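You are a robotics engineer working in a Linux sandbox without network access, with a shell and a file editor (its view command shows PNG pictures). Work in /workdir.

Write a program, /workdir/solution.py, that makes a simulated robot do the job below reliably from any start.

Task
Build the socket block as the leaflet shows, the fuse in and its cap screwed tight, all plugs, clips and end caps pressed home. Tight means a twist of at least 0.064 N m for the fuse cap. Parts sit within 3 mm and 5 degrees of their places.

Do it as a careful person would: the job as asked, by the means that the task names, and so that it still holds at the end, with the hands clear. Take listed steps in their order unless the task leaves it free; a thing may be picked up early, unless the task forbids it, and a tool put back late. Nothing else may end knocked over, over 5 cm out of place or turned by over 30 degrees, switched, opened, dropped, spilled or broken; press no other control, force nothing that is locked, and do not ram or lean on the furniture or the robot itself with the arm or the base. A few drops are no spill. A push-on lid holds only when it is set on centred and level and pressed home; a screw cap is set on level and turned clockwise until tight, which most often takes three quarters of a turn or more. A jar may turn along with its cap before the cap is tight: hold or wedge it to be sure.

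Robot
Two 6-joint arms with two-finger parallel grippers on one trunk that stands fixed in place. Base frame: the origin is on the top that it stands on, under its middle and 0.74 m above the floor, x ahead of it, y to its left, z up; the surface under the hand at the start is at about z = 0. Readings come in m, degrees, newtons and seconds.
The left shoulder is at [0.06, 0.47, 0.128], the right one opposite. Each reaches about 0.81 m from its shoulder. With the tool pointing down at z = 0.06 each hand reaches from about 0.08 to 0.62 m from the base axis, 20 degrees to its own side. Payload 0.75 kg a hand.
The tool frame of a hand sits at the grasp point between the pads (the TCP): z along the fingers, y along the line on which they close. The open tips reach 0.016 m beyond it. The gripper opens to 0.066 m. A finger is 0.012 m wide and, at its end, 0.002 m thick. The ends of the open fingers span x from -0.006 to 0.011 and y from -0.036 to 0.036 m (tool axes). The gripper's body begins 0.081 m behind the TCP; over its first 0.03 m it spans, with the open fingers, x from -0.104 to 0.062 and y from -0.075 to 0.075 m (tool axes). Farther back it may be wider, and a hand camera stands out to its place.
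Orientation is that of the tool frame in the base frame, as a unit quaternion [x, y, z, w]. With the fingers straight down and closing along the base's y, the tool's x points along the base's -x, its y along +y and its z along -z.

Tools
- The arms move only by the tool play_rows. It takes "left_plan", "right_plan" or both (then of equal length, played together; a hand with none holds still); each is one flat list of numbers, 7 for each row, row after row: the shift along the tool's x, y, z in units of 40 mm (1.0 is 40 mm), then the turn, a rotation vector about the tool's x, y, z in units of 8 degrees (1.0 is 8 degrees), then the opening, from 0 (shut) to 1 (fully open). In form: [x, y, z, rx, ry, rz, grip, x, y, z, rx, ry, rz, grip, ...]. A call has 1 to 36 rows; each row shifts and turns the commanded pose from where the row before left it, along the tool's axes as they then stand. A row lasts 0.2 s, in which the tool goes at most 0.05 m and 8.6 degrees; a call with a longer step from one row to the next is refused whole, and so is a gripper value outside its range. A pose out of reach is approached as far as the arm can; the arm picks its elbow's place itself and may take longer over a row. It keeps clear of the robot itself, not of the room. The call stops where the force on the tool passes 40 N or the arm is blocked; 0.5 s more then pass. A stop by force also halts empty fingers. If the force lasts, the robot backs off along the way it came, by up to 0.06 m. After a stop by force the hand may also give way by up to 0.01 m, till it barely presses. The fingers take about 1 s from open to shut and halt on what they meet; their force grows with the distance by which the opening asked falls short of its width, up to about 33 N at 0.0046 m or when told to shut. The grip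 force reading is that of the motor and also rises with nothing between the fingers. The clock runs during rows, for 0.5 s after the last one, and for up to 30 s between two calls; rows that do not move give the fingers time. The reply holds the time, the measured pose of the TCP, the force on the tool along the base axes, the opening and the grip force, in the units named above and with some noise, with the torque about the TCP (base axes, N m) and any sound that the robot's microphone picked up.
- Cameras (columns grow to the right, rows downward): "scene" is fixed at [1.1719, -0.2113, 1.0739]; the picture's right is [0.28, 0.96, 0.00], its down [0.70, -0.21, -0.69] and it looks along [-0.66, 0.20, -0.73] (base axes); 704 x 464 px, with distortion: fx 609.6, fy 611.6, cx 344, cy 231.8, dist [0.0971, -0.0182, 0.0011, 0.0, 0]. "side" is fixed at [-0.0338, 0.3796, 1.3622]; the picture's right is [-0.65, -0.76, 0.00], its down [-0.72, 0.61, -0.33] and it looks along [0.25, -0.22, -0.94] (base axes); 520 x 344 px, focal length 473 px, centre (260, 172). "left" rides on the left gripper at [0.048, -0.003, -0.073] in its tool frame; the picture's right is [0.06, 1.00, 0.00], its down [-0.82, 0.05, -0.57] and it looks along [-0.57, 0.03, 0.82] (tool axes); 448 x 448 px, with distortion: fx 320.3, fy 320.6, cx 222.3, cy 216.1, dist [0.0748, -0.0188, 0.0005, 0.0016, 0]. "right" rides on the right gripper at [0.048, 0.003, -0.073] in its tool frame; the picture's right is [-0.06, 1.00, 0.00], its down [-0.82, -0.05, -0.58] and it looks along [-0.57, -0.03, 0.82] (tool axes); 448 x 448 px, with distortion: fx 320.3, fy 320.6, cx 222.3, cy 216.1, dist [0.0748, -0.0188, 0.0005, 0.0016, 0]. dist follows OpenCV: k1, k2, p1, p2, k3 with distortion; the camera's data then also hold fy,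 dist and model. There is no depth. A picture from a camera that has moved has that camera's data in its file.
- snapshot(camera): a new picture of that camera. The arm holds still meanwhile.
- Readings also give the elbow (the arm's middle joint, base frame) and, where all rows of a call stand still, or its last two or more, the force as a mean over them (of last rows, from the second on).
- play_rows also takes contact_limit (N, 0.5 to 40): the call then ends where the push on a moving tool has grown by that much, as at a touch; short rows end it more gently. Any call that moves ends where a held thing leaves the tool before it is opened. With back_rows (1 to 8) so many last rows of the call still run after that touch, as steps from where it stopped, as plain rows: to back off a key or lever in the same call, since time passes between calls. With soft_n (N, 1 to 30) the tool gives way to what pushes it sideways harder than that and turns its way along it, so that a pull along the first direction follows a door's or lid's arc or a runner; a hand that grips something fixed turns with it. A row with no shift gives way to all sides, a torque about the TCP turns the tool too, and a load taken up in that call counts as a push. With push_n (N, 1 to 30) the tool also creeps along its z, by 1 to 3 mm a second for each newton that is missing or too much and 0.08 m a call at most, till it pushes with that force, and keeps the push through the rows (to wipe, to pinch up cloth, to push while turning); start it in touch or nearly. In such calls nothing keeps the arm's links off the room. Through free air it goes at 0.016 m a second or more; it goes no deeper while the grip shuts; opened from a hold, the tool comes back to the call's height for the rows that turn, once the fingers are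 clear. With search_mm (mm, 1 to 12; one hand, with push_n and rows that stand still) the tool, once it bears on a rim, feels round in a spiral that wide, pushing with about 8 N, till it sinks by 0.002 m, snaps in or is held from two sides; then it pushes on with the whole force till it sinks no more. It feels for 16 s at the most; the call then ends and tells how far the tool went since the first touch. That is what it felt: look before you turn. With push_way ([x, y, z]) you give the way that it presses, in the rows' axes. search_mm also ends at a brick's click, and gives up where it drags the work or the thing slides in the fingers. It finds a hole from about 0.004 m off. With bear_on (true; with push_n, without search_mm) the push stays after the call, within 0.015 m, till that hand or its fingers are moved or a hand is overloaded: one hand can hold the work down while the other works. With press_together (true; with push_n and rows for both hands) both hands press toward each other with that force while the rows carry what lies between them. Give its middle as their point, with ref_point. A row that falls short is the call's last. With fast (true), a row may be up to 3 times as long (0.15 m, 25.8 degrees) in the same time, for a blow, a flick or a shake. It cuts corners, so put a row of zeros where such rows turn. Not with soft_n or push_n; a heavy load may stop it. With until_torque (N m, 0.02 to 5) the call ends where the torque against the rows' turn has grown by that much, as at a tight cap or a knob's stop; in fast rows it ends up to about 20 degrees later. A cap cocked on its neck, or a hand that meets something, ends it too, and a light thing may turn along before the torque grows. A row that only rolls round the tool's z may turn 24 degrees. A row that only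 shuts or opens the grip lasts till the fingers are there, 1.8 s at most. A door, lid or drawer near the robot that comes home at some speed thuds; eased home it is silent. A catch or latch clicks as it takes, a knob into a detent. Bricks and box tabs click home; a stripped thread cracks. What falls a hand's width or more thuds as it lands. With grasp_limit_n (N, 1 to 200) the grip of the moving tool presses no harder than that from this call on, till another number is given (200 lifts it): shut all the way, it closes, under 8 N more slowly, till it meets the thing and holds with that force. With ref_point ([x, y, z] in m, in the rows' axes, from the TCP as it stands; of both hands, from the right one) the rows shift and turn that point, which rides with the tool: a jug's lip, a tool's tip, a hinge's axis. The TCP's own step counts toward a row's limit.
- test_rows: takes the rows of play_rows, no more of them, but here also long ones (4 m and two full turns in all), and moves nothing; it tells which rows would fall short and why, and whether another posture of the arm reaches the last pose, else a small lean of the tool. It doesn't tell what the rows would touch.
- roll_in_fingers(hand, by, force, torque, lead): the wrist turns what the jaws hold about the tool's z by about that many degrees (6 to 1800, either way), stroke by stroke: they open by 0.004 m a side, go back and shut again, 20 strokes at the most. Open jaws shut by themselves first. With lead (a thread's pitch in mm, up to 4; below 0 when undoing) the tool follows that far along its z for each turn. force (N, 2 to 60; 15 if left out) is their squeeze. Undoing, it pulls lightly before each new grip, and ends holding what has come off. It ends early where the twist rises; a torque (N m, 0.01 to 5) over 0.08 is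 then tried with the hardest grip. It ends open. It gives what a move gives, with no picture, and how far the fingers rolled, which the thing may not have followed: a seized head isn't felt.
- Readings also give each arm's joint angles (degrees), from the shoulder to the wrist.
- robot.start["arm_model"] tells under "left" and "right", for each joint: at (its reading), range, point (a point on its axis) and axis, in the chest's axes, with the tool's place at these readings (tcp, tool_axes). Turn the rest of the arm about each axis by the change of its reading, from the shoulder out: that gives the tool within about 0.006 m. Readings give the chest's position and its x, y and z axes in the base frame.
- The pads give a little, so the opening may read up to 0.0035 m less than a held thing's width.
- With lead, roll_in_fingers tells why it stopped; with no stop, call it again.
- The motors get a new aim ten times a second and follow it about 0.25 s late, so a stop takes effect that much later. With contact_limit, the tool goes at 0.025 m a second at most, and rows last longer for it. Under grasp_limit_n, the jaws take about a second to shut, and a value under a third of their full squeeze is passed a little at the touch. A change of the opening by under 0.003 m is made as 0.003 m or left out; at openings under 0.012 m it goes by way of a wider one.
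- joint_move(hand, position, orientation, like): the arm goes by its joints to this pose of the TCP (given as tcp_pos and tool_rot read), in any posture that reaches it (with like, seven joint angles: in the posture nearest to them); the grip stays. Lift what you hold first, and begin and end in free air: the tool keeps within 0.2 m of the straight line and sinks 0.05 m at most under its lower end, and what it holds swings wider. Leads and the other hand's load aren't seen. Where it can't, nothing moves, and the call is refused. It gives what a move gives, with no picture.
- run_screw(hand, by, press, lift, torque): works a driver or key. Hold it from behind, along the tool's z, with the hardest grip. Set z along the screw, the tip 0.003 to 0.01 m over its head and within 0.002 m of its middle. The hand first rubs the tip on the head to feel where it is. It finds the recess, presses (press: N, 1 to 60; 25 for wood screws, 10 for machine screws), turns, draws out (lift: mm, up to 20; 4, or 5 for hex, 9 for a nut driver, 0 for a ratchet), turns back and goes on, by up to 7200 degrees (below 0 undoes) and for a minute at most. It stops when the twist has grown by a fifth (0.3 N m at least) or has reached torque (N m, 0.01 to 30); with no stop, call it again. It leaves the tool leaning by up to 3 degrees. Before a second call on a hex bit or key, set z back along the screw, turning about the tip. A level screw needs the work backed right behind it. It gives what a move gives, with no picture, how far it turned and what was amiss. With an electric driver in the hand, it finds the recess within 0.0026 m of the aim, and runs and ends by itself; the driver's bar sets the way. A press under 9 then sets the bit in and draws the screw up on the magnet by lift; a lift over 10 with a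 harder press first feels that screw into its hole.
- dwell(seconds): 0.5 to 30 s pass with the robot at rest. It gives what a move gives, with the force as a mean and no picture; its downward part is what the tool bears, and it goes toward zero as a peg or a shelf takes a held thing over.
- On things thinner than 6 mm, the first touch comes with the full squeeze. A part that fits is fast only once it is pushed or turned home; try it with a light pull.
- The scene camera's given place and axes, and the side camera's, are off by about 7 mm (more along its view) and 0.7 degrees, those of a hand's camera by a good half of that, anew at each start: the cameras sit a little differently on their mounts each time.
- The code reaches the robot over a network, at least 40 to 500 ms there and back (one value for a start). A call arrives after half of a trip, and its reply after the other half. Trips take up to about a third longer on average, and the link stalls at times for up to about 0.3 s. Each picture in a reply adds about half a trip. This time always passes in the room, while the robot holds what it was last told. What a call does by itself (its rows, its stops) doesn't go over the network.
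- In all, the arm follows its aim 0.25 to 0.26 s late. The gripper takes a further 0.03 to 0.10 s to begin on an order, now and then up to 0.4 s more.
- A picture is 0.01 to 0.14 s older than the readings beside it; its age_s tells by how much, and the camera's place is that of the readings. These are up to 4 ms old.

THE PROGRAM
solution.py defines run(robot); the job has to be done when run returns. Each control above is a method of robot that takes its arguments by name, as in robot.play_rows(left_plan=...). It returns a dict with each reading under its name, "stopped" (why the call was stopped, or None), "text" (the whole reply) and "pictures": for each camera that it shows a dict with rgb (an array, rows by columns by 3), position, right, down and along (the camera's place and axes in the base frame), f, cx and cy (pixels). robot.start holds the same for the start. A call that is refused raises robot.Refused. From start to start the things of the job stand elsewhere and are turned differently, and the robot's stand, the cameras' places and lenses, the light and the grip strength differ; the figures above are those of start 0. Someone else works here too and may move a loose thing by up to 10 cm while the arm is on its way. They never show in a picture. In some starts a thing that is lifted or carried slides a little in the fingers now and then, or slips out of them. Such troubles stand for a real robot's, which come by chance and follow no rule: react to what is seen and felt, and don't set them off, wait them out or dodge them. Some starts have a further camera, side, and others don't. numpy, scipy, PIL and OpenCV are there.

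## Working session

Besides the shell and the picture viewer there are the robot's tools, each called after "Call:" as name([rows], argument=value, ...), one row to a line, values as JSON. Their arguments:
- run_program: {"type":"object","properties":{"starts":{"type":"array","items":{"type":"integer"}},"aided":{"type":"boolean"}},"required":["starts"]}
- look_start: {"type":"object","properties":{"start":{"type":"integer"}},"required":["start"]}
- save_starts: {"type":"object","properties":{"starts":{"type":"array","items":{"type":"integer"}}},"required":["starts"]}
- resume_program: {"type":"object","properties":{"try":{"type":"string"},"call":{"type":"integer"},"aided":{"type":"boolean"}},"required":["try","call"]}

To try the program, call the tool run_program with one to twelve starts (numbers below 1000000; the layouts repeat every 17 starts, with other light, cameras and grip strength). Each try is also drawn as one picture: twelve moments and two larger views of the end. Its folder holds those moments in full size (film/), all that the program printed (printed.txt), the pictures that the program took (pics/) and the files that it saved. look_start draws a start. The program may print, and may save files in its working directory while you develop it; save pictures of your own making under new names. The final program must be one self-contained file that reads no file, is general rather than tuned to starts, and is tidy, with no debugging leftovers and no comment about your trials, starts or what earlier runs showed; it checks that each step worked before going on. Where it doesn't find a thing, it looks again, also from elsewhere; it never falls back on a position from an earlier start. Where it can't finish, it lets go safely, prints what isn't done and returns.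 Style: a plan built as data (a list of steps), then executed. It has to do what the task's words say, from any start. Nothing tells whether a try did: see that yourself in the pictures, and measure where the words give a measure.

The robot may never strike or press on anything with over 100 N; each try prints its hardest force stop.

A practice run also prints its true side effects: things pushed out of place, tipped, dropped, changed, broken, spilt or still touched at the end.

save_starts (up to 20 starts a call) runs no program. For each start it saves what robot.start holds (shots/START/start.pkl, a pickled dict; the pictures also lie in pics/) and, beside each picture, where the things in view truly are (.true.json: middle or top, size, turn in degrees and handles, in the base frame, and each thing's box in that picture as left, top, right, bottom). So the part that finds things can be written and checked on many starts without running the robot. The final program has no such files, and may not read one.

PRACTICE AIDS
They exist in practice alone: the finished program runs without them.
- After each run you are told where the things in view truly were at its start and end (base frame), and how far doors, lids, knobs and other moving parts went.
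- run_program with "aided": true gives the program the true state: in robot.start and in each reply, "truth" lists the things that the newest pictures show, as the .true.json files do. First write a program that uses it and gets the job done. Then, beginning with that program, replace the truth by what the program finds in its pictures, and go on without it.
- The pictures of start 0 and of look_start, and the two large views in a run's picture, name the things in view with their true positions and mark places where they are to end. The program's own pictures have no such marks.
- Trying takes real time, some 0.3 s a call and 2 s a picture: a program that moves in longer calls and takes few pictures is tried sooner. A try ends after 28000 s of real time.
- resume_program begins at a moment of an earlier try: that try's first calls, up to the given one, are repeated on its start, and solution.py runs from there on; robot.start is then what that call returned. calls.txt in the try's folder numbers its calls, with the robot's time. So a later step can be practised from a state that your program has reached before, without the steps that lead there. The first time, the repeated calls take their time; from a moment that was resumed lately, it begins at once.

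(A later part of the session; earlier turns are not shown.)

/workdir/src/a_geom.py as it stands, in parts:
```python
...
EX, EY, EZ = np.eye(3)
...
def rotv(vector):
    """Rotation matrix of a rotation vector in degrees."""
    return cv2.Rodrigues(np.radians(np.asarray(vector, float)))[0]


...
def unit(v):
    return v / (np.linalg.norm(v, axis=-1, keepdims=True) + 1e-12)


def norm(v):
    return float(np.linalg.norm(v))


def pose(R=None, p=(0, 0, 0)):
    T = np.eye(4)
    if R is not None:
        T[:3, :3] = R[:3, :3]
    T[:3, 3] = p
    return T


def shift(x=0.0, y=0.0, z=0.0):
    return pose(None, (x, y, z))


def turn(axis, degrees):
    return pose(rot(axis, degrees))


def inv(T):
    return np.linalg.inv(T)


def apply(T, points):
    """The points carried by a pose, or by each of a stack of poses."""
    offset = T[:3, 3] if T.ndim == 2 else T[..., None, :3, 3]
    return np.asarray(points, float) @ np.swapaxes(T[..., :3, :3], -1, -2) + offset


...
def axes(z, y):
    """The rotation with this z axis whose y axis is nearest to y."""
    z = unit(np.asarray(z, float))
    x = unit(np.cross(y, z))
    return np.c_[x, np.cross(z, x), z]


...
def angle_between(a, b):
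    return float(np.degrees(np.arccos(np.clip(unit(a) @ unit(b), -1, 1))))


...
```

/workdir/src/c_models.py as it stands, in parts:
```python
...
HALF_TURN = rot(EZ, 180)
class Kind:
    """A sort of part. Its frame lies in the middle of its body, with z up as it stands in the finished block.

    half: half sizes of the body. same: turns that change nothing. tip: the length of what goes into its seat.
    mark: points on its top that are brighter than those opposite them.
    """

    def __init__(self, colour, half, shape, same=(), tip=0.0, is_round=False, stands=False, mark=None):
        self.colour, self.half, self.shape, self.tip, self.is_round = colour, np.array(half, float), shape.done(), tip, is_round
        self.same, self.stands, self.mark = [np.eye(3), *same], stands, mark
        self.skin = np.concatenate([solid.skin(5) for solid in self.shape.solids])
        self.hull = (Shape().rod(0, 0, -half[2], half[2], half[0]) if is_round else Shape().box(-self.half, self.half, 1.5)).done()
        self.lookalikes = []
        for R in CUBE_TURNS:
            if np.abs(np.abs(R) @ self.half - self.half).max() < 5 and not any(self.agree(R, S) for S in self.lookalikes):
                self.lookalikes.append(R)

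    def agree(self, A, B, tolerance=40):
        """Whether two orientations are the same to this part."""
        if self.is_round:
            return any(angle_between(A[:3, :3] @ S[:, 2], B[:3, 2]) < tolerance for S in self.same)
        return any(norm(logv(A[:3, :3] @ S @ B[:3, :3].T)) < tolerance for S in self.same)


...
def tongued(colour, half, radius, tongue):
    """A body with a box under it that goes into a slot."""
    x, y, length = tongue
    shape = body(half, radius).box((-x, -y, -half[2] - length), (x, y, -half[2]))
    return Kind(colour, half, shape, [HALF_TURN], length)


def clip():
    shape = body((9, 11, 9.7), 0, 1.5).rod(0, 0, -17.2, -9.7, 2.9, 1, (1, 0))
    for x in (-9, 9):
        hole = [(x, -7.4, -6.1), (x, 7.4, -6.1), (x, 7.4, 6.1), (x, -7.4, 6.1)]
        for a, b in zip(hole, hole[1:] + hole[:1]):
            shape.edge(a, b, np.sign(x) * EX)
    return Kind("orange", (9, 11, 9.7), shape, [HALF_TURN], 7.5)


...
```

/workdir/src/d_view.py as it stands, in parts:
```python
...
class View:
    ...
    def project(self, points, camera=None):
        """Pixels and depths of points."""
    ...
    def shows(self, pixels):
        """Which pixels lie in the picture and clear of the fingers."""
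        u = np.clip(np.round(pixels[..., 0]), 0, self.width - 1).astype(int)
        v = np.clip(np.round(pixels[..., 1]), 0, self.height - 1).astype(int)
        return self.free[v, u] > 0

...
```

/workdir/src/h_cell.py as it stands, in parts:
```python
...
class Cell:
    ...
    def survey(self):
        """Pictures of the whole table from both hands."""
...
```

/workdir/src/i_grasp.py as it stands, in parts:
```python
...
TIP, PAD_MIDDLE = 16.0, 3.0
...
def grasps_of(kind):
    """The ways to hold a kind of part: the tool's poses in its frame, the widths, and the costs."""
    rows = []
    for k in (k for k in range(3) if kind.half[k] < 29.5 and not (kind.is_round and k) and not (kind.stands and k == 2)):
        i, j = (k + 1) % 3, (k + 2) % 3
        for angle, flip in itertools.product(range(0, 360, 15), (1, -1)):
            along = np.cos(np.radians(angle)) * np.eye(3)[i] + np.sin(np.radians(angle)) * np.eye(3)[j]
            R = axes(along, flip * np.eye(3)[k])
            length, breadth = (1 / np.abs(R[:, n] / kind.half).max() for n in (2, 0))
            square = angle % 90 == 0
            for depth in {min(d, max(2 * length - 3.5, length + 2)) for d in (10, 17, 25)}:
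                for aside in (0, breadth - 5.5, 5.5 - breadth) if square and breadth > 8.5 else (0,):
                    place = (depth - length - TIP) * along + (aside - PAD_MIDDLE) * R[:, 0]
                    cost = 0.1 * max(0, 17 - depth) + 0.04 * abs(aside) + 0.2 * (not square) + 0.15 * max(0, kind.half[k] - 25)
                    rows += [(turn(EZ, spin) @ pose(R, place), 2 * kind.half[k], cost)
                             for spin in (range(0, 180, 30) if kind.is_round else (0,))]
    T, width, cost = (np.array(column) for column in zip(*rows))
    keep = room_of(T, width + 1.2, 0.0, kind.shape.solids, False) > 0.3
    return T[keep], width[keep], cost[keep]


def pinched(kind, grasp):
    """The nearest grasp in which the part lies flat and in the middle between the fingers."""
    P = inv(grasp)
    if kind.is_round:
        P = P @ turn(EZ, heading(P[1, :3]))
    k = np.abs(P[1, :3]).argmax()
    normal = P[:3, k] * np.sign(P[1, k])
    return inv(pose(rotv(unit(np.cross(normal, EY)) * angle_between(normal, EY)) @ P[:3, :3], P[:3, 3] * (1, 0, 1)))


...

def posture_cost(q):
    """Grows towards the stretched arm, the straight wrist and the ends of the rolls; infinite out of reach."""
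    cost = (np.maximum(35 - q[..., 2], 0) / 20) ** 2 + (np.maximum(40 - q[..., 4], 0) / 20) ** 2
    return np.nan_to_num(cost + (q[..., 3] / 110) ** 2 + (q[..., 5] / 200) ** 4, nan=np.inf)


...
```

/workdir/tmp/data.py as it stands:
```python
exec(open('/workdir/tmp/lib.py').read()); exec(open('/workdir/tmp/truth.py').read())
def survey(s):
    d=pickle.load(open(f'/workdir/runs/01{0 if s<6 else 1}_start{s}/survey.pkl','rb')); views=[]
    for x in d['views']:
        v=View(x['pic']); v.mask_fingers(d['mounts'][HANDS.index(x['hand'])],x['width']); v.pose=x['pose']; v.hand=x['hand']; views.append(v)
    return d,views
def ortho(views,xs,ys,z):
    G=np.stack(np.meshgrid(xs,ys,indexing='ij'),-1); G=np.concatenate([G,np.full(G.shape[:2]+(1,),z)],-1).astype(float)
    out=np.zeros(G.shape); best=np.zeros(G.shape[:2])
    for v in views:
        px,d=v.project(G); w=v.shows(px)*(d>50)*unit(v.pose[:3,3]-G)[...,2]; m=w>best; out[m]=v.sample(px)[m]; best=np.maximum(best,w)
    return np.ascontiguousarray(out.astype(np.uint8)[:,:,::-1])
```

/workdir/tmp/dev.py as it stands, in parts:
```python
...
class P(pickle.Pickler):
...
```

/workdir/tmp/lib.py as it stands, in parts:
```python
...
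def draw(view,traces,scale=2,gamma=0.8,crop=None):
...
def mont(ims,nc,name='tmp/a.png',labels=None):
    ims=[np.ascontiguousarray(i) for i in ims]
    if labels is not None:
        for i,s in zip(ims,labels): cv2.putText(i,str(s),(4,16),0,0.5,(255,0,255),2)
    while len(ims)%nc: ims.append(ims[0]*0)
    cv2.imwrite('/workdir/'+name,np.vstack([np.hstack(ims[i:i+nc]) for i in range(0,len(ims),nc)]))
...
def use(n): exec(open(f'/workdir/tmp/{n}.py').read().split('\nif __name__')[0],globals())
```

```bash
cd /workdir && export OMP_NUM_THREADS=1 OPENBLAS_NUM_THREADS=1 && cat > tmp/q.py <<'E'
exec(open("/workdir/tmp/lib.py").read()); use('p1')
ims=[];lab=[]
for s,x,y in ((1,-135,-420),(2,124,-443),(3,80,-334),(4,42,-446),(5,103,-419),(11,-69,-432),(12,54,-328),(13,30,-362),(14,91,-433),(16,-2,-402),(1,3,-450),(10,32,-333)):
    d,views=survey(s); P=np.array([x,y,15.])
    v=max(views,key=lambda v:(unit(v.pose[:3,3]-P)[2])*v.shows(v.project(P[None]+np.array([[0,0,0],[40,0,0],[-40,0,0],[0,40,0],[0,-40,0]]))[0]).mean())
    ims.append(ortho([v],np.arange(x+80,x-80,-0.5),np.arange(y+80,y-80,-0.5),20)); lab.append(s)
mont(ims,4,labels=lab)
E
python3 tmp/q.py
```

```text
(no output)
```

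View /workdir/tmp/a.png

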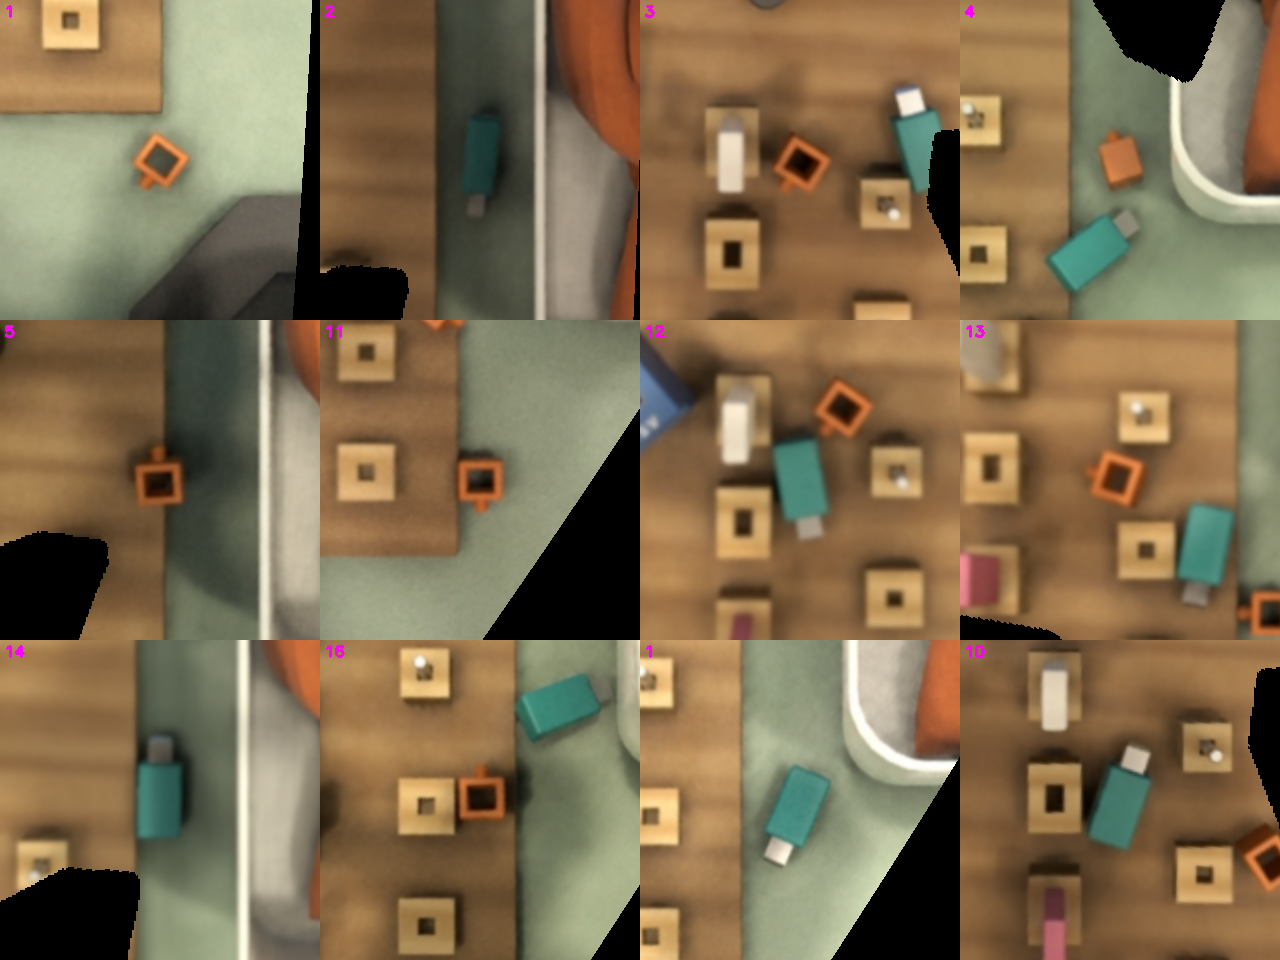

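```bash
cd /workdir && export OMP_NUM_THREADS=1 OPENBLAS_NUM_THREADS=1 && python3 - <<'E'
import re
p='src/i_grasp.py'; s=open(p).read()
old=s[s.index("    rows = []\n    for k in (k for k in range(3)"):s.index("    T, width, cost = (np.array(column)")]
new='''    rows = []
    for k in kind.jaws:
        i, j = (k + 1) % 3, (k + 2) % 3
        middle, width = kind.span(k)
        for angle, flip in itertools.product(range(0, 360, 15), (1, -1)):
            along = np.cos(np.radians(angle)) * np.eye(3)[i] + np.sin(np.radians(angle)) * np.eye(3)[j]
            R = axes(along, flip * np.eye(3)[k])
            length, breadth = (1 / np.abs(R[:, n] / kind.half).max() for n in (2, 0))
            square = angle % 90 == 0
            depths = {length + 3, length + 6} if k == 2 else {min(d, max(2 * length - 3.5, length + 2)) for d in (10, 17, 25)}
            for depth, aside in itertools.product(depths, (0, breadth - 5.5, 5.5 - breadth) if square and breadth > 8.5 and k < 2 else (0,)):
                place = middle + (depth - length - TIP) * along + (aside - PAD_MIDDLE) * R[:, 0]
                cost = 0.1 * max(0, 17 - depth) + 0.04 * abs(aside) + 0.2 * (not square) + 0.15 * max(0, width / 2 - 25) + (k == 2)
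                rows += [(turn(EZ, spin) @ pose(R, place), width, cost) for spin in (range(0, 180, 30) if kind.is_round else (0,))]
'''
s=s.replace(old,new)
old=s[s.index("    return inv(pose(rotv(unit(np.cross(normal, EY))"):s.index("def posture_cost")]
new='''    R, middle = rotv(unit(np.cross(normal, EY)) * angle_between(normal, EY)) @ P[:3, :3], kind.span(k)[0]
    return inv(pose(R, apply(P, middle) * (1, 0, 1) - R @ middle))


def width_of(kind, grasp):
    return kind.span(np.abs(grasp[:3, 1]).argmax())[1]


'''
s=s.replace(old,new)
open(p,'w').write(s)
p='src/c_models.py'; s=open(p).read()
s=s.replace('''    mark: points on its top that are brighter than those opposite them.
    """

    def __init__(self, colour, half, shape, same=(), tip=0.0, is_round=False, stands=False, mark=None):''','''    mark: points on its top that are brighter than those opposite them. jaws: the axes along which it can be pinched.
    """

    def __init__(self, colour, half, shape, same=(), tip=0.0, is_round=False, stands=False, mark=None, jaws=(0, 1)):''')
s=s.replace("self.same, self.stands, self.mark = [np.eye(3), *same], stands, mark","self.same, self.stands, self.mark, self.jaws = [np.eye(3), *same], stands, mark, (0,) if is_round else jaws")
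s=s.replace('''    def agree(self, A, B''','''    def span(self, axis):
        """The middle and the width of what the fingers hold when they close along an axis."""
        tip = self.tip * (axis == 2)
        return -EZ * tip / 2, 2 * self.half[axis] + tip

    def agree(self, A, B''')
s=s.replace("return Kind(colour, half, shape, [HALF_TURN], length)","return Kind(colour, half, shape, [HALF_TURN], length, jaws=(0, 1, 2))")
s=s.replace('''[HALF_TURN], 7.5)''','''[HALF_TURN], 7.5, jaws=(0, 1, 2))''')
open(p,'w').write(s)
E
(python3 tmp/p1.py 0 1 2 3 4 5 6 7 8 > tmp/pA.txt & python3 tmp/p1.py 9 10 11 12 13 14 15 16 > tmp/pB.txt; wait; cat tmp/pA.txt tmp/pB.txt | awk '{print $1,$2,$3,$10,$12,$13,$14,$20}')
```

```text
0 9s endc=10:L_R>! endc=8:L>! fusec=7:R>! clipc=7:R>! clipc=9:R>!15 teals=9:R12>!15
1 7s endc=9:L27!45 endc=8:L>! fusec=4:R_L! clipc=9:R>! clipc=12:R_L>! teals=10:R30>!15
2 7s endc=10:L_R>! endc=8:L>! fusec=6:R>! clipc=7:R>! clipc=12:R15>!15 teals=12:R22_L>!
3 8s endc=10:L_R>! endc=9:L>! fusec=4:R_L! clipc=13:R_R>! clipc=13:R_L>! teals=7:R>!15
4 8s endc=10:L_R>! endc=10:L37>!15 fusec=8:R20>! clipc=6:R>! clipc=17:R30>>! teals=5:R41!30
5 8s endc=10:L_R>! endc=8:L>! fusec=6:R>! clipc=7:R>! clipc=13:R_L>! teals=9:R>!15
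6 6s endc=10:L_R>! endc=8:L>! fusec=6:R>! clipc=7:R>! clipc=10:R30>! teals=8:R19>!
7 8s endc=0:L! endc=9:L>! fusec=7:R>! clipc=8:R15>! clipc=11:R_L>! teals=0:R!
8 7s endc=10:L_R>! endc=8:L10>! fusec=7:R>! clipc=7:R>! clipc=11:R_L>! teals=9:R39!45
9 11s endc=10:L_R>! endc=9:L>! fusec=7:R15>! clipc=7:R15>! clipc=14:R_L>! teals=9:R>!15
10 7s endc=0:L! endc=9:L>! fusec=4:R_L! clipc=7:R>! clipc=9:R>!15 teals=10:R>!15
11 8s endc=0:L! endc=9:L>! fusec=4:R_L! clipc=12:R_R>! clipc=14:R15_L>! teals=9:R26!45
12 9s endc=10:L_R>! endc=9:L15>! fusec=8:R19>! clipc=7:R>! clipc=12:R_L>! teals=13:R29>>!
13 8s endc=10:L_R>! endc=10:L>! fusec=4:R_L! clipc=8:R15>! clipc=13:R_R>! teals=10:R11>!15
14 7s endc=10:L_R>! endc=8:L>! fusec=4:R_L! clipc=7:R>! clipc=11:R_L>! teals=12:R33_L>!
15 8s endc=10:L_R>! endc=10:L>! fusec=4:R_L! clipc=7:R>! clipc=12:R_L>! teals=10:R42!45
16 8s endc=10:L_R>! endc=8:L>! fusec=7:R30>! clipc=7:R>! clipc=13:R13_L>! teals=10:R36>!15
```

```bash
cd /workdir && export OMP_NUM_THREADS=1 OPENBLAS_NUM_THREADS=1 && head -32 runs/015_start3/log.txt | cut -c1-220; cat > tmp/q.py <<'E'
exec(open("/workdir/tmp/lib.py").read()); use('p1')
ims=[];lab=[]
for s in (0,1,4,7,9,12):
    d,views=survey(s)
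    for n,T in [(n,T) for n,T,_,_ in res[s] if n=='fuse cap']+[('fuse',shift(60,-375,34))]:
        P=T[:3,3]; vs=[v for v in views if v.shows(v.project(P[None]+np.array([[0,0,0],[20,0,0],[-20,0,0],[0,20,0],[0,-20,0]]))[0]).all()]
        vs.sort(key=lambda v:norm(v.pose[:3,3]-P))
        for v in (vs*4)[:4 if n!='fuse' else 2]: ims.append(draw(v,[],4,0.55,(v.project(P)[0],25))); lab.append(s)
mont(ims,6,labels=lab)
E
python3 tmp/q.py
```

```text
[51] close charger module [ 0.11 -0.15  0.06  0.02 -0.    0.2 ] 0.79 0.80 lead 68 [(True, 1.1), (True, 0.9)]
[55] close purple stick [ 0.05 -0.12 -0.42  0.21  0.32 -0.21] 0.71 0.95 lead 18 [(True, 1.1), (True, 0.8)]
[58] at grasp [-0.48 -0.4   0.83 -0.09  0.26 -0.22]
[59] closed 7.8 8.8 33.4 [-0.89  0.1   1.03 -0.08  0.26 -0.11]
[67] hover [-0.29 -0.23 11.59  0.08  0.17  0.05] F [9.4, 7.4, 1.3] w 7.8 None []
[69] down [ 0.69  1.39 11.17  0.28 -0.3   0.05] F [-0.7, -1.2, 1.8] w 7.8 None []
[70] push 2 [ 0.7   1.38 10.19  0.27 -0.41  0.04] F [1.9, 0.9, 3.0] w 7.8 None []
[71] push 4 [-0.65  0.54  7.26  0.16 -0.29  0.03] F [5.5, 4.5, 7.1] w 7.8 None []
[72] push 7 [-0.41  0.63  5.8   0.26 -0.52 -0.09] F [8.1, 3.8, 10.1] w 7.8 None []
[73] push 10 [-0.6   0.43  4.33  0.36 -0.65 -0.1 ] F [8.5, 6.1, 15.1] w 7.8 None []
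[74] push 14 [-1.97 -0.14  0.17  0.15 -0.4  -0.23] F [5.0, 2.0, 12.7] w 7.8 None ['heard: snap']
[75] push 18 [-2.02 -0.11  0.03  0.36 -0.64 -0.23] F [10.4, 6.2, 26.7] w 7.8 None []
[76] push 22 [-2.03 -0.17 -0.06  0.78 -1.14 -0.25] F [10.1, 5.8, 32.6] w 7.8 None []
[77] push 26 [-2.16 -0.55 -0.38  1.1  -1.5  -0.38] F [11.6, 5.3, 33.0] w 7.8 None []
[78] push 30 [-2.62 -1.66 -0.83  1.19 -1.86 -0.39] F [-7.2, -6.7, -2.8] w 7.8 stopped in row 2 (right hand): the force on the tool passed its limit at 40 N (the readings are from after the stop); the commanded pose is no
[80] still [-3.04 -1.24 -0.74  1.31 -1.64 -0.39] F [-2.2, -0.3, -0.8] w 7.8 None ['stops so far: 1, the hardest at 40 N']
[81] relaxed [-3.57 -1.77 -0.68  1.1  -1.5  -0.5 ] F [-5.5, -4.7, -4.9] w 7.8 None ['stops so far: 1, the hardest at 40 N']
[82] opened [-3.78 -1.77 -0.58  1.1  -1.5  -0.5 ] F [2.2, 1.1, 1.9] w 19.8 None ['stops so far: 1, the hardest at 40 N']
[83] backed [ 2.76 -0.16 10.76  0.67 -1.27  0.02]
[88] close purple stick [-0.03 -1.46  0.25 -1.09  1.09 -1.12] 0.88 0.88 lead 7 [(True, 0.5), (True, 0.5)]
[88] final [-3.6  -3.23 -0.43 -0.01 -0.43 -1.61]
[92] close charger module [ -0.06  -0.88   1.35  -2.81  -2.44 -90.45] 0.60 0.43 lead 1 [(True, 0.8), (True, 0.7)]
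[96] close pink stick [-0.1  -0.14 -0.28 -0.02 -0.81 -0.28] 0.81 0.92 lead 18 [(True, 1.0), (True, 0.8)]
[100] at grasp [-0.88  0.09  0.52 -0.03 -0.   -0.07]
[101] closed 8.8 9.2 33.0 [-1.19 -0.01  0.21 -0.15  0.11 -0.07]
[107] hover [ 2.56  0.14 12.13  0.32  0.11  0.06] F [-10.3, -7.3, -2.7] w 8.8 None ['stops so far: 1, the hardest at 40 N']
[109] searched [ 4.93  7.26  7.73  1.67 -1.43  0.63] F [0.1, 6.1, 15.3] w 8.8 None ['the right tool went since the first touch: [-0.0001, 0.0061, 0.0001]', 'stops so far: 1, the hardest at 40 N']
[111] still [ 5.32  6.75  7.73  1.67 -1.44  0.47] F [0.4, 6.1, 15.1] w 8.8 None ['stops so far: 1, the hardest at 40 N']
[112] opened [ 7.86 -0.46 -2.03  0.33 -0.79  0.04] F [1.4, 2.0, 4.1] w 20.8 None ['stops so far: 1, the hardest at 40 N']
[113] backed [-3.16  8.94 28.06  2.56 -2.    0.74]
[118] close pink stick [ 0.48 -0.51  0.05  1.69  4.16  1.33] -0.42 0.55 lead 5 [(True, 0.7), (True, 0.8)]
[118] final [5.8  6.24 7.78 3.39 2.74 1.71]
```

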